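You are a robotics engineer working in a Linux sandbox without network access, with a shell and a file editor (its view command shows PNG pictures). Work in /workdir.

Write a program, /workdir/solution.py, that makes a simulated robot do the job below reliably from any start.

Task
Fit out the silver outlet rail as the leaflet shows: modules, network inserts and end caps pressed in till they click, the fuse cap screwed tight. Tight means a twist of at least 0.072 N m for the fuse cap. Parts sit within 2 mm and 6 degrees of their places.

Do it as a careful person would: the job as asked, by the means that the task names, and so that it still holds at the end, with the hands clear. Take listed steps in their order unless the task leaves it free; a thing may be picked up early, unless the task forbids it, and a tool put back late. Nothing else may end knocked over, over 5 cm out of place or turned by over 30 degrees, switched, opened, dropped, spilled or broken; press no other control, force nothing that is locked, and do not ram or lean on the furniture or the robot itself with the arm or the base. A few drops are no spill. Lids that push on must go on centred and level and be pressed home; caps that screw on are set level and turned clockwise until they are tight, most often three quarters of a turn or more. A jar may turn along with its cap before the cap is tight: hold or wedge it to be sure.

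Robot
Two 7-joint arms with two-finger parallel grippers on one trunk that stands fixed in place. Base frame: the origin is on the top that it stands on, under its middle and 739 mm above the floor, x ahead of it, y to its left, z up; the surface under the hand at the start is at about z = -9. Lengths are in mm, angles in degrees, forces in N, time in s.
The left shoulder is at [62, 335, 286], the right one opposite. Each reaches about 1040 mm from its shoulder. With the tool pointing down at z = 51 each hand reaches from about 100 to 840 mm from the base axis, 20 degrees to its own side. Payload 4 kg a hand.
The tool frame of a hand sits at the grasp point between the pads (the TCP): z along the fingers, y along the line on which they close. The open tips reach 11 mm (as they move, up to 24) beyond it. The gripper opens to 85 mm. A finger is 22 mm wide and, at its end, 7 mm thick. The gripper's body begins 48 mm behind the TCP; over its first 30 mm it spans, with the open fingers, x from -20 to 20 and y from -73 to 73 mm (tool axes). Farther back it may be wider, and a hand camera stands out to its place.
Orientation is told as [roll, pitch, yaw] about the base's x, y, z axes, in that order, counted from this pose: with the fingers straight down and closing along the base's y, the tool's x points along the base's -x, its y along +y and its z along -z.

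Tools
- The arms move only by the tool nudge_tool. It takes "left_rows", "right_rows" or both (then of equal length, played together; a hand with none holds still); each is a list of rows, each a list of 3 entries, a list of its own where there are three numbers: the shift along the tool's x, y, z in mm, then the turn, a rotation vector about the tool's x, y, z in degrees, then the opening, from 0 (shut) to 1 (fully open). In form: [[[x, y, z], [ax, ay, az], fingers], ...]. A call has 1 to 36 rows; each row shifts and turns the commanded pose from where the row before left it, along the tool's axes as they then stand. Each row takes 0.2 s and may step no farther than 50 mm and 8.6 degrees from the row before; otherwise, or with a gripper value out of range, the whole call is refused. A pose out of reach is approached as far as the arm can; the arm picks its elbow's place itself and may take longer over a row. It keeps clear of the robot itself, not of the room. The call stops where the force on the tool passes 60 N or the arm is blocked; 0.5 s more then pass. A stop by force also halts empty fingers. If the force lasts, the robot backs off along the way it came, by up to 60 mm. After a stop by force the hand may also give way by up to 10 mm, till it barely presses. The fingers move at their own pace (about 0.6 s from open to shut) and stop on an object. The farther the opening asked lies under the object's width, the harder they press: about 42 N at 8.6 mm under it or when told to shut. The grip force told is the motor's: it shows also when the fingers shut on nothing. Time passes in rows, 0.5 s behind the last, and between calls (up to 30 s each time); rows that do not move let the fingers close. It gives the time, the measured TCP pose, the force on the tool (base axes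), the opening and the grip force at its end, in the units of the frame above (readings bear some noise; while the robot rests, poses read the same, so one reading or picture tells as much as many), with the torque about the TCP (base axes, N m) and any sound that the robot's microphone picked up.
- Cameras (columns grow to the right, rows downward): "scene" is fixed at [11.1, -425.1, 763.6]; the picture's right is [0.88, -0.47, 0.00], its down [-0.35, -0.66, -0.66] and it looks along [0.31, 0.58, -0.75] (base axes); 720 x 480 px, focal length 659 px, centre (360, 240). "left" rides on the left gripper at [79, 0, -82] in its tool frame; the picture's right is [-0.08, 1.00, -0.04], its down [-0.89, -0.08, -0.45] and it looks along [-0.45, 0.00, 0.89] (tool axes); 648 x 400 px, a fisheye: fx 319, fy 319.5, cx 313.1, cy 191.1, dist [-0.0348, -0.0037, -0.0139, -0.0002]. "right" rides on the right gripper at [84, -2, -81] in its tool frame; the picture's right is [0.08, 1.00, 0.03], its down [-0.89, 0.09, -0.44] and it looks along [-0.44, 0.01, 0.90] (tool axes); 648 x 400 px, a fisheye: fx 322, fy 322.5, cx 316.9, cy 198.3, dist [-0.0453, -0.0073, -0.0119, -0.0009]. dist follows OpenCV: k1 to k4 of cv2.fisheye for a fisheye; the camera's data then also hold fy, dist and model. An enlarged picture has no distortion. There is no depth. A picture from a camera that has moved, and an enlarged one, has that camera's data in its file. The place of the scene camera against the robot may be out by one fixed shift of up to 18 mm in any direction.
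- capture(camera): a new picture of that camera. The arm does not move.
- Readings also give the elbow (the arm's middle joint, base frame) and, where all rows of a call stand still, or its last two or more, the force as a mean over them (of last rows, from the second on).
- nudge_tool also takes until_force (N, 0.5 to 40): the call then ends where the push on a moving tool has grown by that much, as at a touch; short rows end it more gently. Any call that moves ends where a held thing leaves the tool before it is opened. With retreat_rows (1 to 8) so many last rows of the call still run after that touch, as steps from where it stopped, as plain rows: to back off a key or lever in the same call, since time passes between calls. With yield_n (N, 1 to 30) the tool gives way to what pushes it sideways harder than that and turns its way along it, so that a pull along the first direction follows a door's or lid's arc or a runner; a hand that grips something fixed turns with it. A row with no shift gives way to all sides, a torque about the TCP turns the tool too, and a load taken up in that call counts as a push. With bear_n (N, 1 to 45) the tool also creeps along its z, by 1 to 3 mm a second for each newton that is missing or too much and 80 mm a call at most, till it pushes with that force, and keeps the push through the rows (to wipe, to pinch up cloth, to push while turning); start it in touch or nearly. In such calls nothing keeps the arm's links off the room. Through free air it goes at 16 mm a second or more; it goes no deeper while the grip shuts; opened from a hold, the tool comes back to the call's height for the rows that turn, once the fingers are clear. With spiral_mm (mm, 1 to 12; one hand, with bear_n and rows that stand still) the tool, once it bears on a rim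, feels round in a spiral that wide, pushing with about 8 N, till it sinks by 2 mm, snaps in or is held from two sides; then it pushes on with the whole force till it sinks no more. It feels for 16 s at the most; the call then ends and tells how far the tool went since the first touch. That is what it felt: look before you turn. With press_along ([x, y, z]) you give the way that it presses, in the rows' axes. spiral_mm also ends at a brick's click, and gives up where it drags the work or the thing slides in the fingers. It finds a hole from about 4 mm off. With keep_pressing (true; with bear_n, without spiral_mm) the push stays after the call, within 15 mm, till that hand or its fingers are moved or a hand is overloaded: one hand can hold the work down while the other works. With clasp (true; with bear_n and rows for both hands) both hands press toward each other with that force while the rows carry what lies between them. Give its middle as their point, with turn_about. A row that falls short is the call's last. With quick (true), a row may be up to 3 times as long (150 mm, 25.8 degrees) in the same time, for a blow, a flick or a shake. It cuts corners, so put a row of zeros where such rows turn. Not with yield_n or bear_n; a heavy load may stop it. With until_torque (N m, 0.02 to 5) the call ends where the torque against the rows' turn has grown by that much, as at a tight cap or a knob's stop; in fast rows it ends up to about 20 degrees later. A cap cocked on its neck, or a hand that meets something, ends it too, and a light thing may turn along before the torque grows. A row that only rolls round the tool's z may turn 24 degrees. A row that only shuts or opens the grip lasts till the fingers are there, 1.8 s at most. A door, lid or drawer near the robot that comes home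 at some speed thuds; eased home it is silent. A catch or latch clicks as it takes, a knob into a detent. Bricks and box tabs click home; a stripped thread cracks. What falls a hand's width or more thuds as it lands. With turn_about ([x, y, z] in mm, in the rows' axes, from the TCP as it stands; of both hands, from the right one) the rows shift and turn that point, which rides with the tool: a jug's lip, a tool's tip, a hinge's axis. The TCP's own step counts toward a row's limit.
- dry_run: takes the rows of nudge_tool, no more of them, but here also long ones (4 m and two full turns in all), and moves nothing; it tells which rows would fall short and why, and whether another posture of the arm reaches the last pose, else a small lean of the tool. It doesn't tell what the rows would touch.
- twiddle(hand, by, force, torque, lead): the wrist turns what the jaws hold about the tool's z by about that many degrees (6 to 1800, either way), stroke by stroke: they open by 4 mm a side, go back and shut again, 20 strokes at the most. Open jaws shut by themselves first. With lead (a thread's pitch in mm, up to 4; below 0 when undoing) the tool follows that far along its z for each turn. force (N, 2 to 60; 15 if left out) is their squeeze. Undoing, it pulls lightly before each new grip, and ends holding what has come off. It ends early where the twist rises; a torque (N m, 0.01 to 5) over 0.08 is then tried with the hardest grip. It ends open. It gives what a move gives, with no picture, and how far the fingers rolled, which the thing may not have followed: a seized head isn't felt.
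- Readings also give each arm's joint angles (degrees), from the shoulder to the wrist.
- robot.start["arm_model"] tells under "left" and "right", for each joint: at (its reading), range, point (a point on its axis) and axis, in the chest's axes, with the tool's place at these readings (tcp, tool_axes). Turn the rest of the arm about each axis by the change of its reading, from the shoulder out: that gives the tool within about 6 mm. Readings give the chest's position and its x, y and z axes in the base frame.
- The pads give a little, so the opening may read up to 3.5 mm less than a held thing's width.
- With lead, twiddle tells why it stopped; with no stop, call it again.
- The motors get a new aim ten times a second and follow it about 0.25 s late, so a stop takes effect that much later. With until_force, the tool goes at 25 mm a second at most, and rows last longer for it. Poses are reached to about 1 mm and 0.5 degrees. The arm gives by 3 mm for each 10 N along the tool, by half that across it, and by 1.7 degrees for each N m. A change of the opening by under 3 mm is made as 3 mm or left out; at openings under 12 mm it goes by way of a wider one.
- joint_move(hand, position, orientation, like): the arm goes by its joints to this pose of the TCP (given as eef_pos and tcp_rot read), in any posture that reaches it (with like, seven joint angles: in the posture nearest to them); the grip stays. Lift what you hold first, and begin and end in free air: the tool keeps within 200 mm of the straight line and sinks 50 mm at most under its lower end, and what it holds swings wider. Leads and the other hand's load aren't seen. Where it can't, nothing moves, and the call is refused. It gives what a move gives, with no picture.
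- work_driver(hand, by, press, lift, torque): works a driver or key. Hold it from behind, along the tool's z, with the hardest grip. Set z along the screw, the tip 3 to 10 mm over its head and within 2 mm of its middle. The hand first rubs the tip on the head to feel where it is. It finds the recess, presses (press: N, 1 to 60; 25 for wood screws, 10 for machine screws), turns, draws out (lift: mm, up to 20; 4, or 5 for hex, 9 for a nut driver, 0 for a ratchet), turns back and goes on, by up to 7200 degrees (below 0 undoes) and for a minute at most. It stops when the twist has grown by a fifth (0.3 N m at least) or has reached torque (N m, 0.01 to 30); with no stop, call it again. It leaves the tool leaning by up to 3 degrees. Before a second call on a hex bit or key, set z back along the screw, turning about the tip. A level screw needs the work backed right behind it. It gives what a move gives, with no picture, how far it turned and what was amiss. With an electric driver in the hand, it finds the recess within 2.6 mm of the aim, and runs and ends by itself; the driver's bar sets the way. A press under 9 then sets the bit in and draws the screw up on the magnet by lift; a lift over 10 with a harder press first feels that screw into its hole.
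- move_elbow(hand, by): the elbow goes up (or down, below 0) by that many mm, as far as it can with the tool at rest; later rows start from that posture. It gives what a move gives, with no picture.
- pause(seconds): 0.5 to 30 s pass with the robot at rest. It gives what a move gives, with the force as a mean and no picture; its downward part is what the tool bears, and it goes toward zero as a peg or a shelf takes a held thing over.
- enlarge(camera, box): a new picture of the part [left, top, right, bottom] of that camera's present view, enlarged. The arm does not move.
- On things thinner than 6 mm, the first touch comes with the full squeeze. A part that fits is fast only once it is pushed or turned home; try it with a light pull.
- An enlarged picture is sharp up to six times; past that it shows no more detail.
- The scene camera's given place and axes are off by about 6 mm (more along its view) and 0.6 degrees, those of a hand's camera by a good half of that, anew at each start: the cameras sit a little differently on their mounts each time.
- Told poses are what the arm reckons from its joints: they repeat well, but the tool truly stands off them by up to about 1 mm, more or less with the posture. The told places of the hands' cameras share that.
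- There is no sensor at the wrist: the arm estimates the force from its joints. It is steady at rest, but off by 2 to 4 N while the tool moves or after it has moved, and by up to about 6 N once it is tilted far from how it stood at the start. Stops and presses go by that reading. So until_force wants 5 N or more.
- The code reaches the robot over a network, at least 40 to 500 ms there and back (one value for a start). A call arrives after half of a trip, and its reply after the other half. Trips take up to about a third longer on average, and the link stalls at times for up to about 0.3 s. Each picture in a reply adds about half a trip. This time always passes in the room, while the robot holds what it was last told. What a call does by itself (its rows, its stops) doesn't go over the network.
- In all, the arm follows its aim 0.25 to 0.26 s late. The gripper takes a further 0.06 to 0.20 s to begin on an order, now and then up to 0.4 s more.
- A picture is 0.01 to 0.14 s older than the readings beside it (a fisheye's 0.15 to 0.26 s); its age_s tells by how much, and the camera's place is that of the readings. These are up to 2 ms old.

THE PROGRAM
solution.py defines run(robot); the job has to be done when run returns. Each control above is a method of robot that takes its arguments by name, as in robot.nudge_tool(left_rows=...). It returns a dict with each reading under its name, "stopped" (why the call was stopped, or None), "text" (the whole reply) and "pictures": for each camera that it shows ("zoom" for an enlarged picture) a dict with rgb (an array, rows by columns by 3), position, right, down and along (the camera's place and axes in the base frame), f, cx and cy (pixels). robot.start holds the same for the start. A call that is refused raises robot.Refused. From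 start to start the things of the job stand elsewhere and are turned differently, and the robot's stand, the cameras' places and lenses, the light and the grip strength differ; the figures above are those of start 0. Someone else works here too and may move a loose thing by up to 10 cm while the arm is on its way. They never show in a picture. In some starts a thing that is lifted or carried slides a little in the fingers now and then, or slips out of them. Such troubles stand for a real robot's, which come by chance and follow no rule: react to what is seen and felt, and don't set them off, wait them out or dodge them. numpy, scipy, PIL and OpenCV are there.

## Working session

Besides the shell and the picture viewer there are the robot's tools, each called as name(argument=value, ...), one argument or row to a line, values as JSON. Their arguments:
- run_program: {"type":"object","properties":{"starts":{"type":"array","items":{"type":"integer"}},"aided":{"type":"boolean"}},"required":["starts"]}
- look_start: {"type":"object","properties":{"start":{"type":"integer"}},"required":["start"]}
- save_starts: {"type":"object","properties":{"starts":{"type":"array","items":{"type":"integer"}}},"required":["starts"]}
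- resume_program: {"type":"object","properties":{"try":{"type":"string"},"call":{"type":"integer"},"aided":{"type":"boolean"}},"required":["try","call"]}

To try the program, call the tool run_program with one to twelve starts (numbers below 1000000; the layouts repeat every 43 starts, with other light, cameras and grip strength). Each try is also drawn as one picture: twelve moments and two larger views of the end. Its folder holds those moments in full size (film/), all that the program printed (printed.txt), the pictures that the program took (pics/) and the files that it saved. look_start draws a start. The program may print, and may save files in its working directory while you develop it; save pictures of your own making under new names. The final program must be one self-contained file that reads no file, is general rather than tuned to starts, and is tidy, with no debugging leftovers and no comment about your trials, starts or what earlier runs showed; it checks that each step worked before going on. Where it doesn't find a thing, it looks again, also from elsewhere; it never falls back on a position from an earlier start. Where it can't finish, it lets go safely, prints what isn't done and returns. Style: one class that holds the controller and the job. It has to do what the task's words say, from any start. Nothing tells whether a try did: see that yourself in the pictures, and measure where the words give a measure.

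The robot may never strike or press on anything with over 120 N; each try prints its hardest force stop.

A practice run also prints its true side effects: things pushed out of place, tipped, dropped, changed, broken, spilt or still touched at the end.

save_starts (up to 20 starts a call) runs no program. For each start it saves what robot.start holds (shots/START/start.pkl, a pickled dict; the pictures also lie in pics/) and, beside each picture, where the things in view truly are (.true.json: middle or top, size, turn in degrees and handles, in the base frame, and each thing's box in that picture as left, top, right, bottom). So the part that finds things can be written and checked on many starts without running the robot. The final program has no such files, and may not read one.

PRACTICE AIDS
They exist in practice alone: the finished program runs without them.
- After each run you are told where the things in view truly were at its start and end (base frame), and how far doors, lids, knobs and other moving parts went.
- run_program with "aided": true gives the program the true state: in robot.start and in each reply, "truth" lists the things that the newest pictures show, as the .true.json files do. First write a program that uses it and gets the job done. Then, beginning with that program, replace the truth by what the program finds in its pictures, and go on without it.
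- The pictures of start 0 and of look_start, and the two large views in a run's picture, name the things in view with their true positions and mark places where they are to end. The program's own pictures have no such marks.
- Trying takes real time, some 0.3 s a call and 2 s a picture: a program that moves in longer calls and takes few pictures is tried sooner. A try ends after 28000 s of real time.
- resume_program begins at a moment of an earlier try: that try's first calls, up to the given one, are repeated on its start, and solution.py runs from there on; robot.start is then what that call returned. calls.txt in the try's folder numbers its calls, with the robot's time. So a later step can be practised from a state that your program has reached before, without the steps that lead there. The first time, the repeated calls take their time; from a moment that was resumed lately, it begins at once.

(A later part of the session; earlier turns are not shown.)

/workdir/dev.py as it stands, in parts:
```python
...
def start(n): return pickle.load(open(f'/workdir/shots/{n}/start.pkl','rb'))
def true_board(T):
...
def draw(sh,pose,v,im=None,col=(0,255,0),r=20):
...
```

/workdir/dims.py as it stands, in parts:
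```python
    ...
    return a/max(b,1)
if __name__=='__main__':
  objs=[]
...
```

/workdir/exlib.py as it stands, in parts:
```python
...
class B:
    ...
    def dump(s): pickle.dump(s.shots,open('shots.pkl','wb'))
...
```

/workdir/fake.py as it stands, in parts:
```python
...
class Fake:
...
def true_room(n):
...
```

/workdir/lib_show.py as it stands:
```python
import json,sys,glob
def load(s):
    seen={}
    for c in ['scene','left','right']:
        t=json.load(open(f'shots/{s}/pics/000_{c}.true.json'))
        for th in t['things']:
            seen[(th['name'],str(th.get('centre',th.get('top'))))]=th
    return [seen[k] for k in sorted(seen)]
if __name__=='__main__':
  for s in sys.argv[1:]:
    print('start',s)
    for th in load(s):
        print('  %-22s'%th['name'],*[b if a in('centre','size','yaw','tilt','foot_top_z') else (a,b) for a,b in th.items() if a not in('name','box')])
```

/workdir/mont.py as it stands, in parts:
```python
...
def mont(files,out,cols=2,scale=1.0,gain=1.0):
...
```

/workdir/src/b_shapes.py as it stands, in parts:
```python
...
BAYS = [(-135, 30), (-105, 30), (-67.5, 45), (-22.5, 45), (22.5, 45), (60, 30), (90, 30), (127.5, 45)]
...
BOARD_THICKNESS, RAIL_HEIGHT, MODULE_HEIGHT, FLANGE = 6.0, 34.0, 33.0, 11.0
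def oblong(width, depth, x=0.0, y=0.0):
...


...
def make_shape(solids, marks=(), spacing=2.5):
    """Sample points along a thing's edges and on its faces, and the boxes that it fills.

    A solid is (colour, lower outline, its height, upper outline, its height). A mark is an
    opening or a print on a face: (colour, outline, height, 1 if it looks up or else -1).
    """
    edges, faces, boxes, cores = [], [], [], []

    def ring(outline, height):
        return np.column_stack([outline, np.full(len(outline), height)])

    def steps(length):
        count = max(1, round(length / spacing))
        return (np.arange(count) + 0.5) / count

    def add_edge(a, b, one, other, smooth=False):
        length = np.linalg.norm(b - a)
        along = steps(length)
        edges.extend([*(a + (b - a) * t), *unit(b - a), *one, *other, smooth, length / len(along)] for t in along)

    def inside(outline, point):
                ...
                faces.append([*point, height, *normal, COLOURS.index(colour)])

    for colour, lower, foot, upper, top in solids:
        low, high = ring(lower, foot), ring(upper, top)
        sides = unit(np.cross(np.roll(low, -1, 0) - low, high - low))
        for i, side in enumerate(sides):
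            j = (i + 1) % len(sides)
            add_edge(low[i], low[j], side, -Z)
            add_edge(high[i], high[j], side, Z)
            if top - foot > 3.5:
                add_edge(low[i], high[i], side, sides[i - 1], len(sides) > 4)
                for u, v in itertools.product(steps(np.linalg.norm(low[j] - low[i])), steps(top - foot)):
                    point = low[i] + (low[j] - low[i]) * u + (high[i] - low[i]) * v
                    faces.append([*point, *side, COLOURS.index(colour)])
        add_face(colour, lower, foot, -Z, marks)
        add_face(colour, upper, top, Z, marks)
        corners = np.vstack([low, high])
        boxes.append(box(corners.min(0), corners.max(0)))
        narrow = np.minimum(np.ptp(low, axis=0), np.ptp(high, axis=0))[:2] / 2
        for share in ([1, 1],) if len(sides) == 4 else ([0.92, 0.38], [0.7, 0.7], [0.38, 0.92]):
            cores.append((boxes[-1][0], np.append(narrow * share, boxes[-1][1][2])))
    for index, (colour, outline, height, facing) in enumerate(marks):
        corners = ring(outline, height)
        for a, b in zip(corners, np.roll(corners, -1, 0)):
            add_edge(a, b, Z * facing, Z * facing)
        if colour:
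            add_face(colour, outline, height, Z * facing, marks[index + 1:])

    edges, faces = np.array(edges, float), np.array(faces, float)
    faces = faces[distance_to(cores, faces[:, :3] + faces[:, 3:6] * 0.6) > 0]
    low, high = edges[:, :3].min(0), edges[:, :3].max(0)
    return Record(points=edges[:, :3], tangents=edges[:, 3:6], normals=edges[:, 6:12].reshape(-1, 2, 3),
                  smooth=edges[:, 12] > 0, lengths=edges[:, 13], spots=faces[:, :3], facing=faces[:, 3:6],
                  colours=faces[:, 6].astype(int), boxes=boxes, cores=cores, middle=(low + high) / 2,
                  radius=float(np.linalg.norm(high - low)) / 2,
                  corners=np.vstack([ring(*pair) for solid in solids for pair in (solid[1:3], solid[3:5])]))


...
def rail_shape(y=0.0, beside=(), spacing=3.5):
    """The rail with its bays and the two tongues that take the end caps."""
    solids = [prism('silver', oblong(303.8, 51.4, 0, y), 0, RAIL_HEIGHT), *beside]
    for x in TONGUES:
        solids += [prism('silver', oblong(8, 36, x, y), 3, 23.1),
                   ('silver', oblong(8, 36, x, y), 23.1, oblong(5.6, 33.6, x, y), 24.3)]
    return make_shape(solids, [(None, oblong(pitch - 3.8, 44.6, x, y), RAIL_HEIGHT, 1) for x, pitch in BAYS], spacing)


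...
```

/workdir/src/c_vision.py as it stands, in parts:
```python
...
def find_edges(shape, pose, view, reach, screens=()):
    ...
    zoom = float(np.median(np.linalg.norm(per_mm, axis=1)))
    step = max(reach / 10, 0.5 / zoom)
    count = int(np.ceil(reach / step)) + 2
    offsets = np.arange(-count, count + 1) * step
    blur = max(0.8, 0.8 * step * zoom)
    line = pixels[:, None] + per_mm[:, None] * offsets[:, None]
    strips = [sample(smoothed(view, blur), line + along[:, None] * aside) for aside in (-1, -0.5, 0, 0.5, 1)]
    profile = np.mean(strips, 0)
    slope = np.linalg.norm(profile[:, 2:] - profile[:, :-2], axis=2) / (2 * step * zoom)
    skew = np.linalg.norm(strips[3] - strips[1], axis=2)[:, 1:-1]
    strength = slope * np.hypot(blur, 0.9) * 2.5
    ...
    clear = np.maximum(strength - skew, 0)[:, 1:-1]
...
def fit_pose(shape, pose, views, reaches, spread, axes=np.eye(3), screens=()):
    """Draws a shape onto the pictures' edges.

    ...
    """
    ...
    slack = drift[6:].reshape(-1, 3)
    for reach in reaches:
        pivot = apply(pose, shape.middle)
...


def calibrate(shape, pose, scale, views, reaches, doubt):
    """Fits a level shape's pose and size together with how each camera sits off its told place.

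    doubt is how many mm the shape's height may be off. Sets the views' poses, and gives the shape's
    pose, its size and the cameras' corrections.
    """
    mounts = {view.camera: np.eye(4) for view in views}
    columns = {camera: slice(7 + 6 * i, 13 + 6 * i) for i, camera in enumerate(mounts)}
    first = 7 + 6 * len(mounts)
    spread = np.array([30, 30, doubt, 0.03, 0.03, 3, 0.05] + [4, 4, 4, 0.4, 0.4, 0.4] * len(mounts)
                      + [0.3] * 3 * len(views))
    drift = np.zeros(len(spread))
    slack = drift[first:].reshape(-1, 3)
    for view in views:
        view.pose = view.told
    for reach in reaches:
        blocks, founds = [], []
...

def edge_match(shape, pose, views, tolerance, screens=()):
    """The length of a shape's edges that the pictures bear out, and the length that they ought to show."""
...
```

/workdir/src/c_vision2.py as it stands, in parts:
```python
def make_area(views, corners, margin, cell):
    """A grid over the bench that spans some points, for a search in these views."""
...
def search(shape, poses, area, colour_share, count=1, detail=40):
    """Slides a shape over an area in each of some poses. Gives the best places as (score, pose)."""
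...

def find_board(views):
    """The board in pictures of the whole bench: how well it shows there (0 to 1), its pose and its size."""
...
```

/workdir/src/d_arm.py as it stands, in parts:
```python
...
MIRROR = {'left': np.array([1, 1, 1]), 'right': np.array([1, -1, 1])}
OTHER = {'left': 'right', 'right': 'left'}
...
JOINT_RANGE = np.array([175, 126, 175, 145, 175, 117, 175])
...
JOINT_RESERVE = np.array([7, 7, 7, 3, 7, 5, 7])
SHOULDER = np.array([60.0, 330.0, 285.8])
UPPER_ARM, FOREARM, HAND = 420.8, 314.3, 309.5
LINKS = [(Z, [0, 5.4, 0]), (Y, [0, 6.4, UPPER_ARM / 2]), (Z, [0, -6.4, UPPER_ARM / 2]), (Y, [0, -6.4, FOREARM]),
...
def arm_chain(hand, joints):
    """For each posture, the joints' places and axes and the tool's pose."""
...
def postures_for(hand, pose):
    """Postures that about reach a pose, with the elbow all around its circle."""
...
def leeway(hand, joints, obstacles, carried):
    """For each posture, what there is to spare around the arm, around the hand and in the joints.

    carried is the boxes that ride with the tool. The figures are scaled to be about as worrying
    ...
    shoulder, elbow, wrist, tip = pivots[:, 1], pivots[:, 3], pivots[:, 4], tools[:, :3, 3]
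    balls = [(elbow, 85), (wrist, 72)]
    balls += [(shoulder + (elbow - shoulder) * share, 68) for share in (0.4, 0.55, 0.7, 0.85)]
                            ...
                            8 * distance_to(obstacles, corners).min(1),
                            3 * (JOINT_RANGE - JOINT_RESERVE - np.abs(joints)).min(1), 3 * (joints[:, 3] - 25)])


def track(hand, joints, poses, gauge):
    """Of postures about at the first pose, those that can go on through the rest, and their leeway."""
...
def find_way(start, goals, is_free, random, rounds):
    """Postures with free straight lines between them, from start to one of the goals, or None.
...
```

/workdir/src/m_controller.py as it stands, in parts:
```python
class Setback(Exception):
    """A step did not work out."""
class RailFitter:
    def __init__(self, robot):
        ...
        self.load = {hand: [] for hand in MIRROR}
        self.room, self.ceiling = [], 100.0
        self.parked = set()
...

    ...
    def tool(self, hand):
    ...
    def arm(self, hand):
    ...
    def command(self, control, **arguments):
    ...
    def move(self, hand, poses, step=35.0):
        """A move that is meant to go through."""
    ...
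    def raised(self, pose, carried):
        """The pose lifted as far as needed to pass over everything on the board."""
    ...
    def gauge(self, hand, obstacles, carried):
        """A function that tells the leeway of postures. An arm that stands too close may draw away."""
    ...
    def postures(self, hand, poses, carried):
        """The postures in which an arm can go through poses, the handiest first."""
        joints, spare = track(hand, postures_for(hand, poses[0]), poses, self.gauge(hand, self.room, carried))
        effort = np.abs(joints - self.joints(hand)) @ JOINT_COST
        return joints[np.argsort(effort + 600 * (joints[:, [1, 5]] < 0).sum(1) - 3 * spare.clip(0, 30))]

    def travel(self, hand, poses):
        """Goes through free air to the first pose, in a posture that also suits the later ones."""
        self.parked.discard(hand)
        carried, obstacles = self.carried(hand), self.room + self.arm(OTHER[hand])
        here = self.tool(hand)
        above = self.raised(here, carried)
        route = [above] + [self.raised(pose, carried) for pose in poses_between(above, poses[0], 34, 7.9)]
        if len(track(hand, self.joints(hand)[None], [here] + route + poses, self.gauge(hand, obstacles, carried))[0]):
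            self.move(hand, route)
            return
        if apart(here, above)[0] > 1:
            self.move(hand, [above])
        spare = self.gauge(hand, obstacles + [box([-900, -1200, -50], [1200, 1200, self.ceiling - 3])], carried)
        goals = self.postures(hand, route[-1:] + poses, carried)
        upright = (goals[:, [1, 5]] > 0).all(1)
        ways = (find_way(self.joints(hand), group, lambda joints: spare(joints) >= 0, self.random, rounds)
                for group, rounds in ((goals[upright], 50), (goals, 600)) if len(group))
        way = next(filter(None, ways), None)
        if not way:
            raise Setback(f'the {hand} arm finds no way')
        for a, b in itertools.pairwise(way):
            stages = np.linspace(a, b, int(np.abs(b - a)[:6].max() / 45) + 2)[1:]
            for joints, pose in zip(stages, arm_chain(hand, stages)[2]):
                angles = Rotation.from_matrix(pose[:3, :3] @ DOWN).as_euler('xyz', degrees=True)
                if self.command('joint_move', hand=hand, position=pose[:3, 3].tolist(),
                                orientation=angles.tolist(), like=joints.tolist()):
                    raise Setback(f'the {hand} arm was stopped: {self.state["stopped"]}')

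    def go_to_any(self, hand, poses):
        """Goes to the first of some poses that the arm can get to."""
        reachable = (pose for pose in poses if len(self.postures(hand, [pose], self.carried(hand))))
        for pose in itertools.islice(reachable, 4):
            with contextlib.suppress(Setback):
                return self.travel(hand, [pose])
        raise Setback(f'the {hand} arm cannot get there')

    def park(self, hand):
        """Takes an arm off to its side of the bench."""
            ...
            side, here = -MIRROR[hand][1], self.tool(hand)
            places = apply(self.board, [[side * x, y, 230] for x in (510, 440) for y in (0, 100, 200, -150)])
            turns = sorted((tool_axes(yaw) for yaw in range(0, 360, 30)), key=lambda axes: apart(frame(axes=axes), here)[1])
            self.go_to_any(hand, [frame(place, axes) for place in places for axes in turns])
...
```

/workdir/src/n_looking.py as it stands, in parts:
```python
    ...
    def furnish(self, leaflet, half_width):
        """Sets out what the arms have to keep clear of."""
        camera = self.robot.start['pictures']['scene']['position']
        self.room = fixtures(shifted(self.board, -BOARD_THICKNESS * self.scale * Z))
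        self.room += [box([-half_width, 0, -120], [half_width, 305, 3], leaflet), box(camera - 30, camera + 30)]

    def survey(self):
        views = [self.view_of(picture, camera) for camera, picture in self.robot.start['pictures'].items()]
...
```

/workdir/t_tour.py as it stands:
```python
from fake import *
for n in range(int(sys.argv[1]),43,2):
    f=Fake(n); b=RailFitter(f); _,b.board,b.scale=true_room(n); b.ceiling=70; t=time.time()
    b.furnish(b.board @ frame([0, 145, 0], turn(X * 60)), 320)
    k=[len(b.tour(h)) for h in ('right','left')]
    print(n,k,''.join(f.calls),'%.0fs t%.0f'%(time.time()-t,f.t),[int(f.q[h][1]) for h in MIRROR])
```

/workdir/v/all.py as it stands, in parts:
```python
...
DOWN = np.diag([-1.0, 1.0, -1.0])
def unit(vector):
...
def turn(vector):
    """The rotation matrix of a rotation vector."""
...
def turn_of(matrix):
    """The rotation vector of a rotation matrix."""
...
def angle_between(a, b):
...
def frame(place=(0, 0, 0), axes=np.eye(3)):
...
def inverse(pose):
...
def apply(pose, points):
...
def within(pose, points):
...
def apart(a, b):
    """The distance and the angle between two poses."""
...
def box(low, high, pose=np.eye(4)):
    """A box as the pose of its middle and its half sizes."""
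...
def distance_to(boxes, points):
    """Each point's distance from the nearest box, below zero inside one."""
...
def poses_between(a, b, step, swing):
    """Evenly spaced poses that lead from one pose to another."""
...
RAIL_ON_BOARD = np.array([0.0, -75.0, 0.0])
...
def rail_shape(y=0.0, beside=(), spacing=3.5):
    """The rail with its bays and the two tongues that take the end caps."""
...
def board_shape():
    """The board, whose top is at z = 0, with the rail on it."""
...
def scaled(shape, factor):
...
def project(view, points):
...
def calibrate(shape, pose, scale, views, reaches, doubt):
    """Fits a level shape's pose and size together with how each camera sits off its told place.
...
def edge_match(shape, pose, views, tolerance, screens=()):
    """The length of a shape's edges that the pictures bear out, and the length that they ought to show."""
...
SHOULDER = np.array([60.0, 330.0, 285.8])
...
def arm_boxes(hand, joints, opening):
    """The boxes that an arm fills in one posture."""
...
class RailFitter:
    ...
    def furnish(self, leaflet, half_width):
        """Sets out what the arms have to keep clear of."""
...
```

```bash
cd /workdir && python - <<'E'
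p='/workdir/src/d_arm.py'; t=open(p).read()
t=t.replace("""    balls = [(elbow, 85), (wrist, 72)]""","""    balls = [(elbow, ELBOW_RADIUS), (wrist, 72)]""")
t=t.replace("UPPER_ARM, FOREARM, HAND = 420.8, 314.3, 309.5","UPPER_ARM, FOREARM, HAND, ELBOW_RADIUS = 420.8, 314.3, 309.5, 85.0")
t=t.replace("""                            3 * (JOINT_RANGE - JOINT_RESERVE - np.abs(joints)).min(1), 3 * (joints[:, 3] - 25)])
""","""                            3 * (JOINT_RANGE - JOINT_RESERVE - np.abs(joints)).min(1), 3 * (joints[:, 3] - 25),
                            300 * (-tools[:, 2, 2] - 0.4)])


def elbow_range(hand, joints, obstacles):
    \"\"\"A test of which postures an arm can get to from this one, since the shelf may pen its elbow in.\"\"\"
    cells = np.mgrid[-180:181:3, -180:181:3].reshape(2, -1).T
    elbows = arm_chain(hand, np.pad(cells, [(0, 0), (0, 5)]))[0][:, 3]
    free = distance_to(obstacles, elbows) > ELBOW_RADIUS + 4
    free &= (np.abs(cells) < (JOINT_RANGE - JOINT_RESERVE)[:2]).all(1)
    labels = cv2.connectedComponents(np.uint8(free).reshape(121, 121), connectivity=4)[1]
    pen = labels == labels.flat[np.argmin(np.linalg.norm(cells - joints[:2], axis=1) + 1000 * ~free)]
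    pen, bent_back = cv2.dilate(np.uint8(pen), np.ones((3, 3))) > 0, not pen[:, 60:].any()

    def attainable(postures):
        inside = pen[tuple(np.round(postures[:, :2] / 3 + 60).astype(int).T)]
        return inside & (postures[:, 2] * joints[2] > 0) if bent_back else inside

    return attainable
""")
t=t.replace('''what there is to spare around the arm, around the hand and in the joints.
''','''what there is to spare around the arm and the hand, in the joints and in the tool's lean.
''')
open(p,'w').write(t)
p='/workdir/src/m_controller.py'; t=open(p).read()
t=t.replace("""        joints, spare = track(hand, postures_for(hand, poses[0]), poses, self.gauge(hand, self.room, carried))
""","""        joints = postures_for(hand, poses[0])
        joints, spare = track(hand, joints[self.attainable[hand](joints)], poses, self.gauge(hand, self.room, carried))
""")
t=t.replace("self.room, self.ceiling = [], 100.0","self.room, self.attainable, self.ceiling = [], {}, 100.0")
a=t.index("    def travel("); b=t.index("    def go_to_any(")
t=t[:a]+'''    def travel(self, hand, poses):
        """Goes through free air to above the first pose, in a posture that also suits the later ones."""
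        self.parked.discard(hand)
        carried, obstacles = self.carried(hand), self.room + self.arm(OTHER[hand])
        for _ in range(4):
            here = self.tool(hand)
            above = self.raised(here, carried)
            route = [above] + [self.raised(pose, carried) for pose in poses_between(above, poses[0], 34, 7.9)]
            spare = self.gauge(hand, obstacles, carried)
            if len(track(hand, self.joints(hand)[None], [here] + route + poses, spare)[0]):
                self.move(hand, route)
                return
            if apart(here, above)[0] > 1:
                self.move(hand, [above])
            spare = self.gauge(hand, obstacles + [box([-900, -1200, -50], [1200, 1200, self.ceiling - 3])], carried)
            self.swing(hand, self.postures(hand, route[-1:] + poses, carried), spare)
        raise Setback(f'the {hand} arm does not get there')

    def swing(self, hand, goals, spare):
        """Moves by the joints toward one of some postures, for as long as the arm keeps to the plan."""
        upright = (goals[:, [1, 5]] > 0).all(1)
        ways = (find_way(self.joints(hand), group, lambda joints: spare(joints) >= 0, self.random, rounds)
                for group, rounds in ((goals[upright], 60), (goals, 300)) if len(group))
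        way = next(filter(None, ways), None)
        if not way:
            raise Setback(f'the {hand} arm finds no way')
        for a, b in itertools.pairwise(way):
            stages = np.linspace(a, b, int(np.abs(b - a)[:6].max() / 45) + 2)[1:]
            for joints, pose in zip(stages, arm_chain(hand, stages)[2]):
                angles = Rotation.from_matrix(pose[:3, :3] @ DOWN).as_euler('xyz', degrees=True)
                if self.command('joint_move', hand=hand, position=pose[:3, 3].tolist(),
                                orientation=angles.tolist(), like=joints.tolist()):
                    raise Setback(f'the {hand} arm was stopped: {self.state["stopped"]}')
                if np.abs(self.joints(hand) - joints)[:4].max() > 12 and joints[1] ** 2 > 15 ** 2:
                    return

'''+t[b:]
open(p,'w').write(t)
p='/workdir/src/n_looking.py'; t=open(p).read()
t=t.replace("""box(camera - 30, camera + 30)]
""","""box(camera - 30, camera + 30)]
        self.attainable = {hand: elbow_range(hand, self.joints(hand), self.room) for hand in MIRROR}
""")
open(p,'w').write(t)
E
sed -i 's/range(int(sys.argv\[1\]),43,2)/range(int(sys.argv[1]),87,2)/' t_tour.py
timeout 100 python t_tour2.py 46;  (python t_tour.py 0 > v/t0.txt & python t_tour.py 1 > v/t1.txt; wait); cat v/t0.txt v/t1.txt | cut -c1-150 | awk '{print $1,$2,$3,$5,$6,$7,$8}' | sed 's/\[6, 6\] //' | tr '\n' ';'
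```

```text
[313.    96.    -2.96] [ -0.  -0. -94.] cam [195.1 763.  594.7] shoulders [-215.78 -268.71  288.76] [ 442.61 -222.67  288.76]
left [-510.   -0.  230.] ok [  3.  68. 118. 103. -61. 109. -69.] 0.0 
right [183.   7. 244.] ok [162. -49.  73. 115.  50.  83. 134.] 0.0 
right [144.  -3.  89.] ok [163. -70. 108. 107.  31.  59.  89.] 0.0 
right [120. 114. 210.] ok [ 155.  -58.   94.   99.   35.   62. -127.] 0.1 
right [ 62. -32. 154.] ok [ 167.  -62.   97.  113.   39.   47. -130.] 0.0 
right [172. 127. 235.] ok [167. -59.  89.  84.  45.  95. -87.] 0.0 
right [149. -34.  88.] ok [161. -96.  71. 131.  77.  79.   9.] 0.1 
0 [4, 5] 106s t149 [46, -34];2 1s t68 [73, 19];4 1s t61 [28, 26];6 1s t71 [19, 13];8 1s t74 [22, 16];10 1s t53 [64, 23];12 1s t84 [74, 65];14 1s t85 [25, 13];16 1s t88 [26, 14];18 1s t110 [78, 14];20 1s t75 [70, 34];22 1s t103 [22, 63];24 1s t74 [22, 2];26 1s t71 [16, 18];28 1s t66 [21, 35];30 1s t71 [11, 5];32 1s t105 [72, 43];34 1s t101 [26, 42];36 1s t65 [20, -6];38 1s t84 [77, 5];40 1s t88 [17, 20];42 1s t104 [83, 45];44 1s t82 [18, 27];46 [6, 0] 1s t31 [68, -96];48 1s t71 [74, 37];50 1s t105 [73, 51];52 1s t70 [80, 29];54 1s t55 [19, 11];56 1s t77 [16, 14];58 5s t130 [-36, 67];60 1s t81 [46, 29];62 1s t65 [27, 16];64 1s t74 [82, 28];66 1s t96 [72, 52];68 1s t83 [62, 26];70 1s t83 [26, 15];72 1s t95 [83, 14];74 1s t61 [73, 14];76 1s t72 [56, 16];78 1s t77 [19, 50];80 1s t85 [74, 10];82 1s t94 [79, 14];84 1s t89 [27, 17];86 1s t97 [46, 5];1 1s t104 [18, 27];3 1s t85 [82, 13];5 1s t67 [75, 37];7 1s t107 [74, 51];9 1s t62 [79, 34];11 1s t57 [19, 11];13 1s t71 [17, 2];15 6s t132 [-36, 67];17 1s t74 [10, 29];19 1s t63 [30, 47];21 1s t71 [82, 28];23 1s t52 [20, 18];25 7s t68 [32, 21];27 1s t85 [26, 51];29 1s t60 [14, 3];31 1s t64 [73, 14];33 1s t68 [31,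 17];35 1s t61 [19, 15];37 1s t85 [73, 42];39 1s t95 [79, 14];41 1s t79 [79, 17];43 1s t79 [12, 5];45 1s t68 [0, 12];47 1s t102 [28, 64];49 1s t71 [19, 13];51 1s t68 [22, 10];53 1s t99 [22, 65];55 1s t100 [31, 45];57 1s t90 [25, 44];59 1s t81 [26, 14];61 1s t93 [86, -21];63 1s t94 [44, 21];65 1s t94 [22, 43];67 1s t72 [75, 2];69 1s t112 [22, 51];71 1s t48 [21, 7];73 1s t73 [81, 27];75 1s t103 [26, 63];77 1s t105 [78, 17];79 1s t84 [19, 24];81 1s t74 [71, 21];83 1s t86 [80, -10];85 1s t93 [79, 17];
```

```bash
cd /workdir && python - <<'E'
p='/workdir/src/m_controller.py'; t=open(p).read()
t=t.replace("""            places = apply(self.board, [[side * x, y, 230] for x in (510, 440) for y in (0, 100, 200, -150)])
""","""            places = apply(self.board, [[side * x, y, z] for x in (510, 440, 370) for z in (230, 130)
                                        for y in (0, 100, 200, -150, 290)])
""")
open(p,'w').write(t)
E
timeout 100 python t_tour2.py 46 | tail -8; timeout 60 python t_tour2.py 0;  python - <<'E'
from fake import *
f=Fake(0); b=RailFitter(f); _,b.board,b.scale=true_room(0); b.ceiling=70
b.furnish(b.board @ frame([0, 145, 0], turn(X * 60)), 320)
for q2 in range(-120,30,6): print('%4d'%q2,''.join('#' if b.attainable['right'](np.array([[q1,q2,80.]]))[0] else '.' for q1 in range(-177,180,3)))
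E
```

```text
right [149. -34.  88.] ok [161. -96.  71. 131.  77.  79.   9.] 0.1 
right [510. 290. 130.] ok [145. -43. 143.  88.  28.  59. 111.] 0.9 
left [-177.   14.  243.] ok [ 68.  57. 126. 122. -47. 101. -48.] 0.0 
left [-29. -50.  89.] ok [  72.   46.   21.  103.    2.   70. -155.] 0.0 
left [ -6.  51. 244.] ok [ 46.  14.  11. 103.  -3.  63. -90.] 0.0 
left [-16. -78. 136.] ok [ 34.  23.  -3. 120. -14.  54. -28.] 0.0 
left [-157.   57.  244.] ok [ 18.   8.   5. 112.  -1.  61.   1.] 0.0 
left [-134.  -67.  109.] ok [-16.  18. -50. 142.  29.  29.  50.] 0.0 
[292.    45.    -3.34] [  0.   0. -86.] cam [  11.1 -425.1  763.6] shoulders [-300.49 -211.55  289.14] [ 357.9  -257.59  289.14]
left [-510.    0.  230.] ok [ -11.    4.   41.  119.   -3.   58. -126.] 0.1 
right [176.   8. 248.] ok [157. -56.  64. 117.  51.  90. 140.] 0.0 
right [ 26. -54.  89.] the right arm finds no way [157. -56.  64. 117.  51.  90. 140.] 5.6 [[-141.  -70.  120.   77.   45.  104.  155.]
 [-138.  -65.  129.   77.   39.  100.  161.]]
right [ 38. -27.  89.] the right arm finds no way [157. -56.  64. 117.  51.  90. 140.] 5.7 [[-150.  -70.  120.   74.   39.  102.  147.]
 [-147.  -66.  130.   74.   33.   98.  153.]]
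right [ 24. -84.  89.] the right arm finds no way [157. -56.  64. 117.  51.  90. 140.] 5.3 [[-134.  -68.  119.   84.   50.  104.  161.]
 [-136.  -74.  110.   84.   55.  110.  156.]]
right [ 36. -57.  89.] the right arm finds no way [157. -56.  64. 117.  51.  90. 140.] 5.3 [[-142.  -69.  119.   80.   45.  103.  154.]
 [-139.  -65.  129.   80.   39.   98.  160.]]
right [  9.  48. 249.] the right arm finds no way [157. -56.  64. 117.  51.  90. 140.] 5.0 [[-167.  -70.   68.   89.   69.  111. -166.]
 [-167.  -70.   68.   89. -111. -111.   14.]]
right [  9.  48. 249.] the right arm finds no way [157. -56.  64. 117.  51.  90. 140.] 5.0 [[-167.  -70.   68.   89. -111. -111.   -6.]]
right [ 10.  47. 249.] the right arm finds no way [157. -56.  64. 117.  51.  90. 140.] 5.3 [[-167.  -70.   68.   89.   69.  111. -146.]
 [-167.  -70.   68.   89. -111. -111.   34.]]
right [ -1.  41. 199.] the right arm finds no way [157. -56.  64. 117.  51.  90. 140.] 5.4 [[-167.  -44.  111.   94.   42.   73. -146.]
 [-166.  -74.   71.   94. -108. -108.   11.]]
right [ 22. -76. 140.] the right arm finds no way [157. -56.  64. 117.  51.  90. 140.] 5.5 [[-165.  -42.  125.  106.   18.   58.  -76.]
 [-165.  -42.  125.  106. -162.  -58.  104.]]
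right [ 22. -75. 140.] ok [-164.  -87.   68.  101.   63.  106. -106.] 3.9 
right [162.  59. 249.] ok [-162.  -13.  163.  105.    4.   63.  -23.] 0.9 
right [133. -77. 114.] ok [-154.  -19.  149.  132.   18.   32.   18.] 0.0 
right [510.  -0. 230.] the right arm finds no way [-154.  -19.  149.  132.   18.   32.   18.] 5.8 [[ 84. -34.  81. 120.  36.  70.  72.]
 [ 82. -27.  87. 120.  30.  65.  81.]]
-120 ......##################..................#################################............................................
-114 .....###################.................##################################............................................
-108 ....#####################...............##################################.............................................
-102 ...##########################.......######################################.............................................
 -96 ...###########################......######################################..................................########...
 -90 ...###########################......#####################################...................................########...
 -84 ...###########################......######################################..................................########...
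 -78 ...##########################.......######################################.................................#########...
 -72 ...##########################.......######################################.................................#########...
 -66 ...#########################.........######################################...............................##########...
 -60 ...#########################.........#######################################.............................###########...
 -54 ...#########################..........########################################..........................############...
 -48 ...########################...........##########################################.....................###############...
 -42 ...#########################..........##############################################.............###################...
 -36 ...............###############...#########################################################################.............
 -30 ..............############################################################################################.............
 -24 .........###################################################################....###############################........
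 -18 ...##############################################################.............................######################...
 -12 ...#######################################################.........................................#################...
  -6 ...###################################################.....................................................#########...
   0 ...##################################..................................................................................
   6 .......................................................................................................................
  12 .......................................................................................................................
  18 .......................................................................................................................
  24 .......................................................................................................................
```

```bash
cd /workdir && python - <<'E'
from fake import *
V,B=pickle.load(open(sorted(glob.glob('runs/*_start2/up.pkl'))[-1],'rb'))
c=start(2)['pictures']['scene']['position']; print(c)
for v in V: print(project(v,c),angle_between(c-v.pose[:3,3],v.pose[:3,2]))
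out=[]
for n in range(87):
    s=start(n); c=s['pictures']['scene']['position']
    d=min(distance_to(arm_boxes(h,np.array(s[h+'_joint angles']),85),c[None])[0] for h in MIRROR); out.append((round(float(d)),n,c.round().tolist()))
print(sorted(out)[:8])
print(sorted((round(min(np.linalg.norm(o[2]-SHOULDER*m) for m in MIRROR.values())),o[1]) for o in out)[:10])
E
```

```text
[  21.1 -416.4  791.3]
[593.98 415.15] 90.89185171760649
[267.73 147.49] 12.644076175316235
[557.33 454.23] 91.53469343949408
[(127, 43, [-54.0, -347.0, 786.0]), (156, 1, [-44.0, -282.0, 772.0]), (158, 48, [90.0, -455.0, 812.0]), (160, 17, [111.0, -441.0, 817.0]), (161, 6, [216.0, 580.0, 777.0]), (175, 86, [160.0, -538.0, 675.0]), (178, 73, [94.0, -388.0, 828.0]), (192, 44, [-94.0, -318.0, 708.0])]
[(340, 19), (356, 25), (371, 52), (387, 14), (410, 42), (414, 68), (416, 4), (417, 84), (425, 23), (426, 82)]
```

```bash
cd /workdir && python - <<'E'
p='/workdir/src/n_looking.py'; t=open(p).read()
t=t.replace("""        camera = self.robot.start['pictures']['scene']['position']
""","").replace("""        self.room += [box([-half_width, 0, -120], [half_width, 305, 3], leaflet), box(camera - 30, camera + 30)]""","""        self.room.append(box([-half_width, 0, -120], [half_width, 305, 3], leaflet))""")
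open(p,'w').write(t)
E
(python t_tour.py 0 > v/t0.txt & python t_tour.py 1 > v/t1.txt; wait); cat v/t0.txt v/t1.txt | cut -c1-150 | awk '{print $1,$2,$3,$5,$6,$7,$8}' | grep -v '\[6, 6\] 1s' | tr '\n' ';'
cat > t_cal.py <<'E'
from dev import *
def dataset(n):
    V,T,B,s=pickle.load(open(sorted(glob.glob(f'runs/*_start{n}/survey.pkl'))[-1],'rb'))
    return V,T,B,s
NS=[43,44,45,47,48,49,55,58,67,81,85]
if __name__=='__main__':
  for n in NS[int(sys.argv[1])::2]:
    V,T,B,s=dataset(n); Bt,st=true_board(T+lib_show.load(n%43)); t=time.time()
    B1,s1,m=calibrate(board_shape(),B,s,V,[16,14,12,9,7,5,4,3],6)
    R=B1@frame(RAIL_ON_BOARD*s1)
    R,s2,m=calibrate(rail_shape(),R,s1,V[3:],[4,3,2,1.5,1,1,.7,.7],6)
    Rt=Bt@frame(RAIL_ON_BOARD*st); sh,du=edge_match(scaled(rail_shape(),s2),R,V[3:],.7)
    print(n,'B0',within(Bt,B[:3,3]),'B1',within(Bt,B1[:3,3]),'R',within(Rt,R[:3,3]),'s %.4f %.4f %.4f'%(st,s1,s2),'match %.2f'%(sh/du),'%.1fs'%(time.time()-t),*[m[h][:3,3] for h in MIRROR])
E
python t_cal.py 0 & python t_cal.py 1; wait
```

```text
46 [6, 6] 2s t68 [18, -42];58 [6, 6] 2s t85 [-36, 39];15 [6, 6] 2s t82 [-36, 41];25 [6, 6] 5s t118 [-85, 21];44 B0 [-3.29  1.76 -5.25] B1 [-0.56  0.58  0.09] R [0.42 1.04 0.37] s 1.0537 1.0562 1.0647 match 0.44 2.0s [-0.95 -2.62  3.21] [-1.82 -0.56 -4.35]
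47 B0 [ 1.51 -1.15  2.05] B1 [0.57 0.15 0.19] R [ 0.85 -0.04  0.26] s 0.9704 0.9718 0.9723 match 0.64 2.0s [ 1.73  2.54 -2.18] [ 0.86  2.27 -3.9 ]
49 B0 [-1.62  3.74 -1.91] B1 [ 0.12  0.28 -1.08] R [ 0.44 -0.06 -1.14] s 0.9333 0.9353 0.9347 match 0.47 2.0s [-2.51 -2.12 10.48] [ 0.16 -1.68 -4.92]
58 B0 [-1.61  1.59  3.72] B1 [-0.51  0.09 -0.93] R [-0.86  0.02 -0.66] s 0.9741 0.9744 0.9729 match 0.61 2.0s [-1.27  2.22  2.89] [ 0.02 -2.36  4.59]
81 B0 [-1.36  1.09 -3.12] B1 [-0.3  -0.06 -0.41] R [ 0.31 -0.45 -0.18] s 0.9778 0.9823 0.9801 match 0.57 2.0s [-0.73  0.08 -4.06] [ 1.82 -0.92 -0.77]
43 B0 [-0.14  3.31  0.65] B1 [ 0.19  0.69 -1.74] R [-0.35  0.88  0.1 ] s 0.9426 0.9477 0.9440 match 0.32 2.2s [-1.55 -1.69  0.87] [ 0.98 -1.23  0.25]
45 B0 [ 0.39  0.64 -6.88] B1 [-0.18 -0.03 -0.96] R [ 0.22  0.18 -0.4 ] s 1.0704 1.0719 1.0715 match 0.68 1.9s [ 1.1  -0.35  1.46] [-0.13 -0.14  5.7 ]
48 B0 [-12.88   0.96   1.75] B1 [-0.16  0.19 -0.82] R [ 0.27  0.75 -1.16] s 0.9611 0.9628 0.9604 match 0.38 2.0s [-2.1  -0.05 -5.49] [-0.5  -0.99 -0.91]
55 B0 [3.62 2.61 4.19] B1 [ 0.48 -0.29 -0.16] R [ 1.1  -0.24  0.56] s 0.9481 0.9502 0.9490 match 0.60 2.0s [-0.67 -3.82  6.16] [-1.47  0.97 -3.38]
67 B0 [3.94 4.86 1.97] B1 [ 0.5   0.66 -1.03] R [ 0.67  0.08 -0.79] s 0.9944 0.9975 0.9965 match 0.53 1.9s [ 0.49 -1.1   0.25] [-0.21  1.76 -4.34]
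85 B0 [-26.65  -0.94   5.48] B1 [-31.04   0.33  -0.53] R [-31.29   1.15   0.74] s 1.0352 1.0343 1.0342 match 0.31 1.9s [-1.13 -1.03  5.25] [-0.34  3.34 -5.42]
```

```bash
cd /workdir && cat > t_b.py <<'E'
from t_cal import *
ims=[]
for n in (43,44):
    V,T,B,s=dataset(n)
    B1,s1,m=calibrate(board_shape(),B,s,V,[16,14,12,9,7,5,4,3],6)
    R,s2,m=calibrate(rail_shape(),B1@frame(RAIL_ON_BOARD*s1),s1,V[3:],[4,3,2,1.5,1,1,.7,.7],6)
    ims+=[draw(scaled(rail_shape(),s2),R,V[i],r=14) for i in ((4,6,7) if n==43 else (10,12,15))]
mont(ims,'v/a.png',3,.9,1.3)
E
python t_b.py
```

```text
(no output)
```

View /workdir/v/a.png

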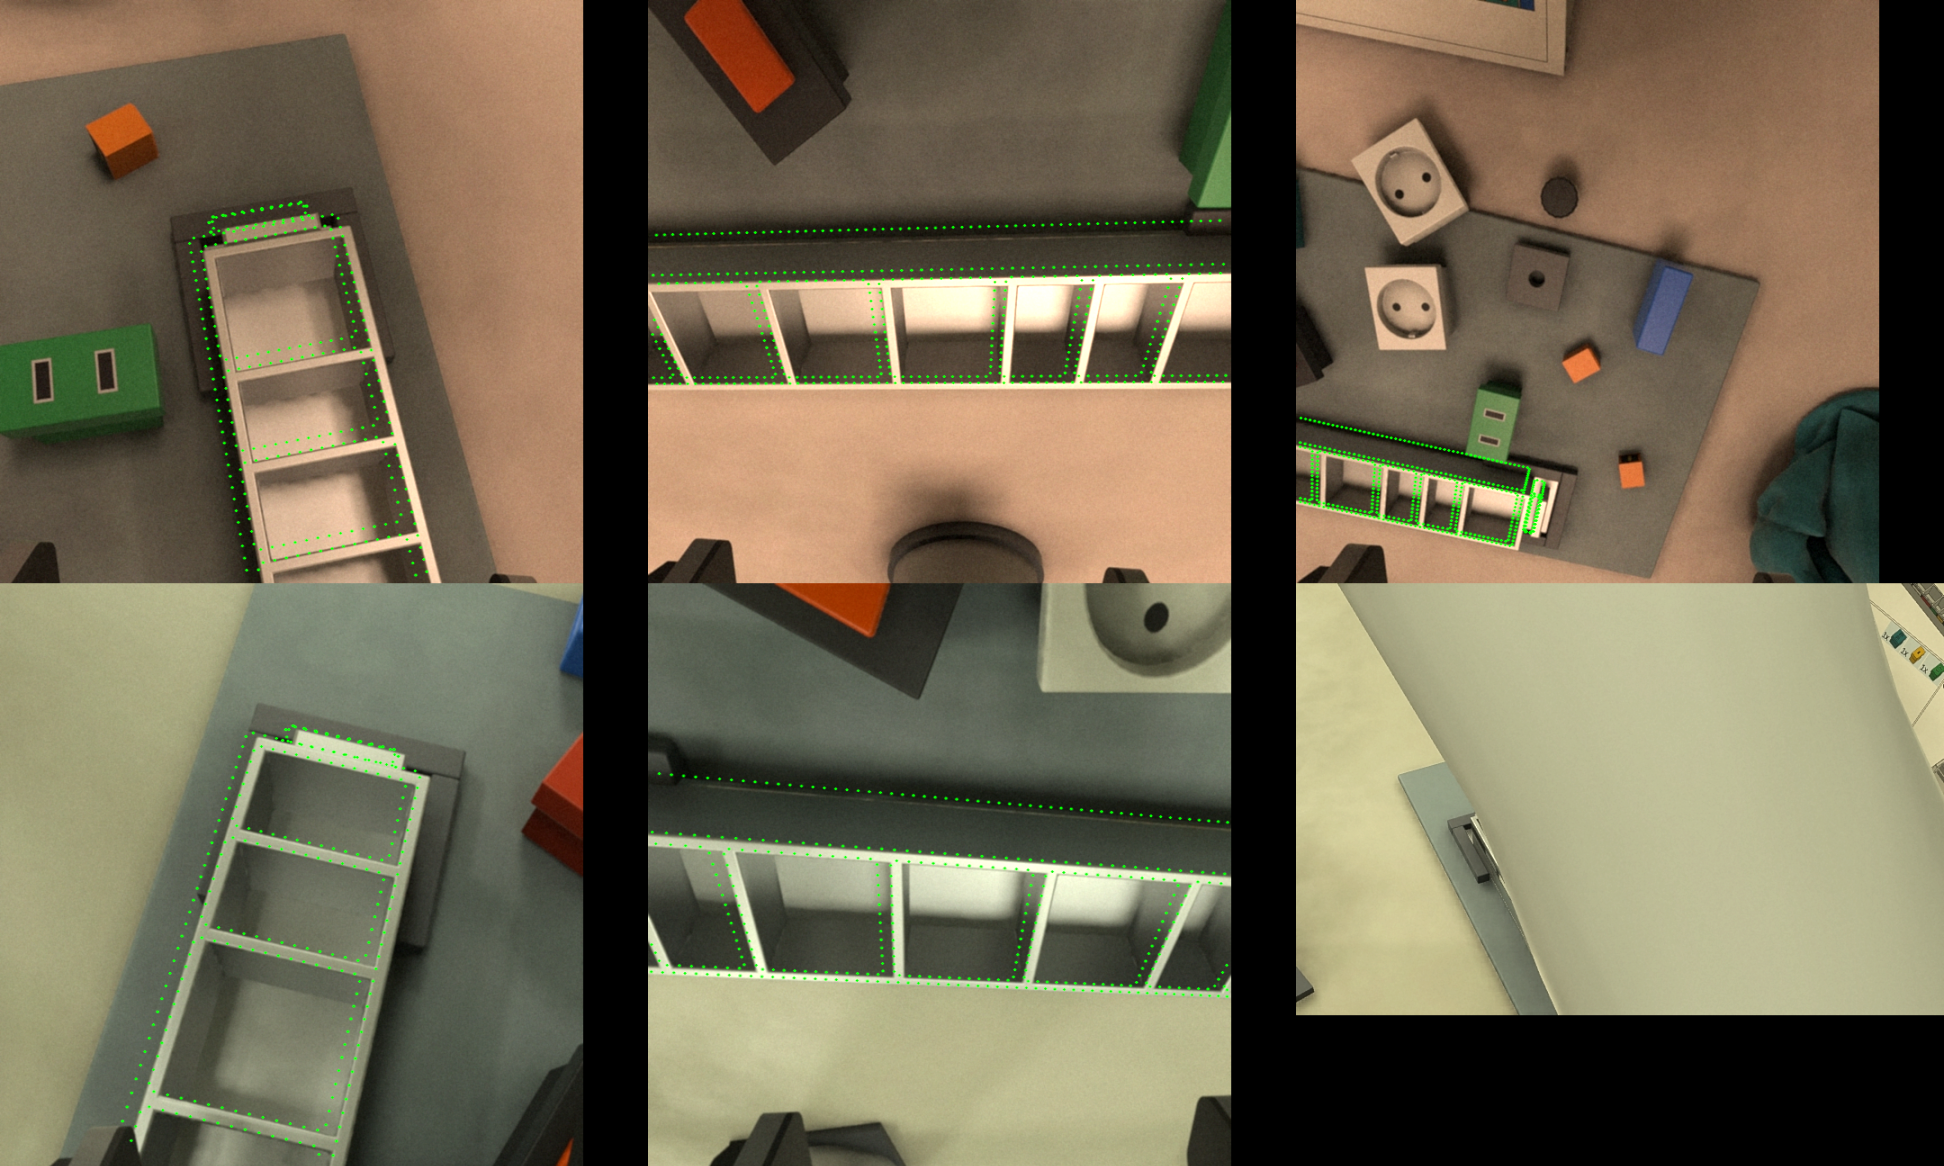

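```bash
cd /workdir && python - <<'E'
p='/workdir/src/b_shapes.py'; t=open(p).read()
t=t.replace("""    def add_edge(a, b, one, other, smooth=False):
        length = np.linalg.norm(b - a)
        along = steps(length)
        edges.extend([*(a + (b - a) * t), *unit(b - a), *one, *other, smooth, length / len(along)] for t in along)
""","""    def add_edge(a, b, one, other, smooth=False, bright=0):
        length, tangent = np.linalg.norm(b - a), unit(b - a)
        rest = [*tangent, *one, *other, *np.cross(Z, tangent) * bright, smooth, length / len(steps(length))]
        edges.extend([*(a + (b - a) * t), *rest] for t in steps(length))
""")
t=t.replace("add_edge(high[i], high[j], side, Z)","add_edge(high[i], high[j], side, Z, bright=colour == 'silver')")
t=t.replace("add_edge(a, b, Z * facing, Z * facing)","add_edge(a, b, Z * facing, Z * facing, bright=-(colour == 'silver'))")
t=t.replace("""smooth=edges[:, 12] > 0, lengths=edges[:, 13], spots=faces[:, :3], facing=faces[:, 3:6],
                  colours=faces[:, 6].astype(int), boxes=boxes, cores=cores, middle=(low + high) / 2,
                  radius=""","""bright=edges[:, 12:15], smooth=edges[:, 15] > 0, lengths=edges[:, 16], spots=faces[:, :3],
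                  facing=faces[:, 3:6], colours=faces[:, 6].astype(int), boxes=boxes, cores=cores,
                  middle=(low + high) / 2, radius=""")
t=t.replace("""    return make_shape(solids, [(None, oblong(pitch - 3.8, 44.6, x, y), RAIL_HEIGHT, 1) for x, pitch in BAYS], spacing)""","""    bays = [('silver', oblong(pitch - 3.8, 44.6, x, y), RAIL_HEIGHT, 1) for x, pitch in BAYS]
    return make_shape(solids, bays, spacing)""")
t=t.replace("""opening or a print on a face: (colour, outline, height, 1 if it looks up or else -1).
""","""opening or a print on a face: (colour, outline, height, 1 if it looks up or else -1).
    A silver top is known to be brighter than what lies beside it.
""")
open(p,'w').write(t)
p='/workdir/src/c_vision.py'; t=open(p).read()
t=t.replace("""    slope = np.linalg.norm(profile[:, 2:] - profile[:, :-2], axis=2) / (2 * step * zoom)
""","""    change = profile[:, 2:] - profile[:, :-2]
    rising = (shape.bright[seen] @ pose[:3, :3].T * across).sum(1, keepdims=True)
    slope = np.linalg.norm(change, axis=2) / (2 * step * zoom) * (rising * change.sum(2) >= 0)
""")
a=t.index("def calibrate("); b=t.index("def edge_match(")
t=t[:a]+'''def calibrate(shape, pose, scale, views, reaches, doubt):
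    """Fits a level shape's pose and size together with how each camera sits off its told place.

    doubt is how many mm the shape's height may be off. Corrects the views' poses, and gives the
    shape's pose, its size and the cameras' corrections.
    """
    mounts = {view.camera: inverse(view.told) @ view.pose for view in views}
    columns = {camera: slice(7 + 6 * i, 13 + 6 * i) for i, camera in enumerate(mounts)}
    first = 7 + 6 * len(mounts)
    spread = np.array([30, 30, doubt, 0.03, 0.03, 3, 0.05] + [3, 3, 5, 0.4, 0.4, 0.4] * len(mounts)
                      + [0.3] * 3 * len(views))
    drift = np.zeros(len(spread))
    slack = drift[first:].reshape(-1, 3)
    for camera, mount in mounts.items():
        drift[columns[camera]] = *mount[:3, 3], *turn_of(mount[:3, :3])
'''+t[t.index("    for reach in reaches:",a):]
open(p,'w').write(t)
p='/workdir/src/c_vision2.py'; t=open(p).read()
a=t.index("def find_board(")
t=t[:a]+'''def board_guesses(view):
    """Poses and sizes that the board may have, by one picture of the whole bench."""
    shape, area = board_shape(), make_area([view], [[180, -300], [440, 240]], 330, 4)
    poses = [frame(axes=turn(Z * yaw)) for yaw in np.arange(-130, -49, 2)]
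    found = [(score, pose, scale) for scale in np.arange(0.9, 1.11, 0.02)
             for score, pose in search(scaled(shape, scale), poses, area, 0, 3, 130)]
    guesses = []
    for _, pose, scale in sorted(found, key=lambda guess: -guess[0]):
        if all(apart(pose, other)[0] > 20 for other, _ in guesses):
            guesses.append((pose, scale))
    return guesses[:5]


def find_board(views, guesses):
    """Fits each guess. Gives how well the best one shows (0 to 1), its pose, its size and the cameras' corrections."""
    shape, results = board_shape(), []
    for pose, scale in guesses:
        copies = [Record(**vars(view)) for view in views]
        pose, scale, mounts = calibrate(shape, pose, scale, copies, [16, 14, 12, 9, 7, 5, 4, 3], 5)
        shown, due = edge_match(scaled(shape, scale), pose, copies, 2)
        results.append((shown / (due + 500), pose, scale, mounts))
    return max(results, key=lambda result: result[0])
'''
open(p,'w').write(t)
E
cat > t_cal.py <<'E'
from dev import *
def dataset(n):
    V,T,B,s=pickle.load(open(sorted(glob.glob(f'runs/*_start{n}/survey.pkl'))[-1],'rb'))
    return V[:-3],T,B,s
NS=[43,44,45,47,48,49,55,58,67,81,85]
def calibrated(n):
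    f=f'v/cal{n}.pkl'
    if not os.path.exists(f):
        V,T,B,s=dataset(n)
        sc,B1,s1,m=find_board(V,[(B@frame(X*dx),s) for dx in (0,-15,15,-30,30,-45,45)])
        for v in V: v.pose=v.told@m[v.camera]
        R,s2,m=calibrate(rail_shape(),B1@frame(RAIL_ON_BOARD*s1),s1,V[3:],[4,3,2,1.5,1,1,.7,.7],6)
        for v in V: v.cache={}
        pickle.dump((V,T,B1,s1,R,s2,m,sc),open(f,'wb'))
    return pickle.load(open(f,'rb'))
if __name__=='__main__':
  for n in NS[int(sys.argv[1])::2]:
    t=time.time(); V,T,B1,s1,R,s2,m,sc=calibrated(n); Bt,st=true_board(T+lib_show.load(n%43))
    Rt=Bt@frame(RAIL_ON_BOARD*st); sh,du=edge_match(scaled(rail_shape(),s2),R,V[3:],.7)
    _,sl=fit_pose(scaled(rail_shape(),s2),R,V[3:],[1.5,1,1,.7],[.001]*6)
    print(n,'%.2f'%sc,'B1',within(Bt,B1[:3,3]),'R',within(Rt,R[:3,3]),'s %.4f %.4f %.4f'%(st,s1,s2),'match %.2f'%(sh/du),'%.1fs'%(time.time()-t),*[m[h][:3,3] for h in MIRROR],'slack',sl.std(0))
E
rm -f v/cal*.pkl; python t_cal.py 0 & python t_cal.py 1; wait; cat t_board.py
```

```text
44 0.77 B1 [-0.55  0.37  0.04] R [-0.02  0.51  0.26] s 1.0537 1.0548 1.0549 match 0.59 6.3s [-4.92 -3.    5.08] [-2.8  -1.3  -4.41] slack [0.51 0.36 0.48]
47 0.80 B1 [0.52 0.08 0.19] R [ 0.79 -0.04  0.23] s 0.9704 0.9715 0.9720 match 0.69 6.5s [ 1.74  2.62 -2.11] [ 0.83  2.34 -3.67] slack [0.36 0.35 0.21]
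49 0.83 B1 [ 0.09  0.29 -1.11] R [ 0.62  0.04 -0.84] s 0.9333 0.9353 0.9331 match 0.66 6.1s [-2.73 -1.63 10.46] [-3.16 -1.1  -4.55] slack [0.43 0.32 0.25]
58 0.81 B1 [-0.53  0.09 -1.01] R [-0.9   0.01 -0.71] s 0.9741 0.9744 0.9731 match 0.67 6.0s [-1.24  2.26  2.86] [ 0.05 -2.39  4.64] slack [0.44 0.35 0.21]
81 0.83 B1 [-0.32 -0.06 -0.45] R [ 0.26 -0.43 -0.16] s 0.9778 0.9821 0.9796 match 0.69 5.9s [-0.72  0.11 -4.01] [ 1.78 -0.82 -0.58] slack [0.41 0.23 0.27]
43 0.82 B1 [ 0.16  0.69 -1.75] R [-0.49  0.22 -1.46] s 0.9426 0.9476 0.9462 match 0.71 6.3s [-3.67 -2.43  1.74] [-2.33 -3.87 -0.12] slack [0.32 0.28 0.26]
45 0.84 B1 [-0.21 -0.03 -1.02] R [ 0.02 -0.06 -0.77] s 1.0704 1.0717 1.0709 match 0.75 5.9s [ 1.15 -0.26  1.95] [-0.21 -0.16  6.51] slack [0.26 0.3  0.21]
48 0.83 B1 [-0.16  0.13 -0.81] R [-0.43  0.05 -0.49] s 0.9611 0.9624 0.9608 match 0.73 6.2s [-1.82 -0.27 -6.83] [-1.73 -1.23 -3.88] slack [0.26 0.22 0.24]
55 0.84 B1 [ 0.47 -0.28 -0.13] R [ 0.98 -0.43  0.21] s 0.9481 0.9504 0.9482 match 0.72 6.2s [-0.76 -3.57  6.59] [-1.44  0.82 -2.81] slack [0.3  0.27 0.29]
67 0.85 B1 [ 0.46  0.66 -1.01] R [ 0.16  0.33 -0.79] s 0.9944 0.9973 0.9949 match 0.68 6.0s [ 0.38 -1.01  0.59] [ 0.43  2.12 -4.27] slack [0.35 0.45 0.23]
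85 0.78 B1 [ 0.05  0.29 -0.92] R [-0.04  0.17 -0.8 ] s 1.0352 1.0352 1.0345 match 0.78 5.8s [-0.28 -4.31  5.16] [ 3.42  1.33 -3.2 ] slack [0.16 0.21 0.17]
from fake import *
ims=[]; E=[]
for n in range(int(sys.argv[1]),87,2):
    f=Fake(n); b=RailFitter(f); _,B,s=true_room(n); t=time.time()
    views=[]
    for c,p in f.start['pictures'].items():
        blind=sum([b.arm(h) for h in MIRROR if h!=c],[])+(b.arm(c)[:7] if c in MIRROR else [])+fixtures(B)[-2:]
        views.append(make_view(p,c,blind))
    sco,P,sc=find_board(views); E.append([sco,sc-s,*within(B,P[:3,3]),apart(P,B)[1],time.time()-t])
    if apart(P,B)[0]>11 or sco<.5: print(n,np.array(E[-1]))
    if apart(P,B)[0]>20 or sco<.45: ims+=[draw(scaled(board_shape(),sc),P,v) for v in views]
print(np.percentile(E,[0,5,50,95,100],axis=0))
if ims: mont(ims[:12],'v/a%s.png'%sys.argv[1],3,.6)
```

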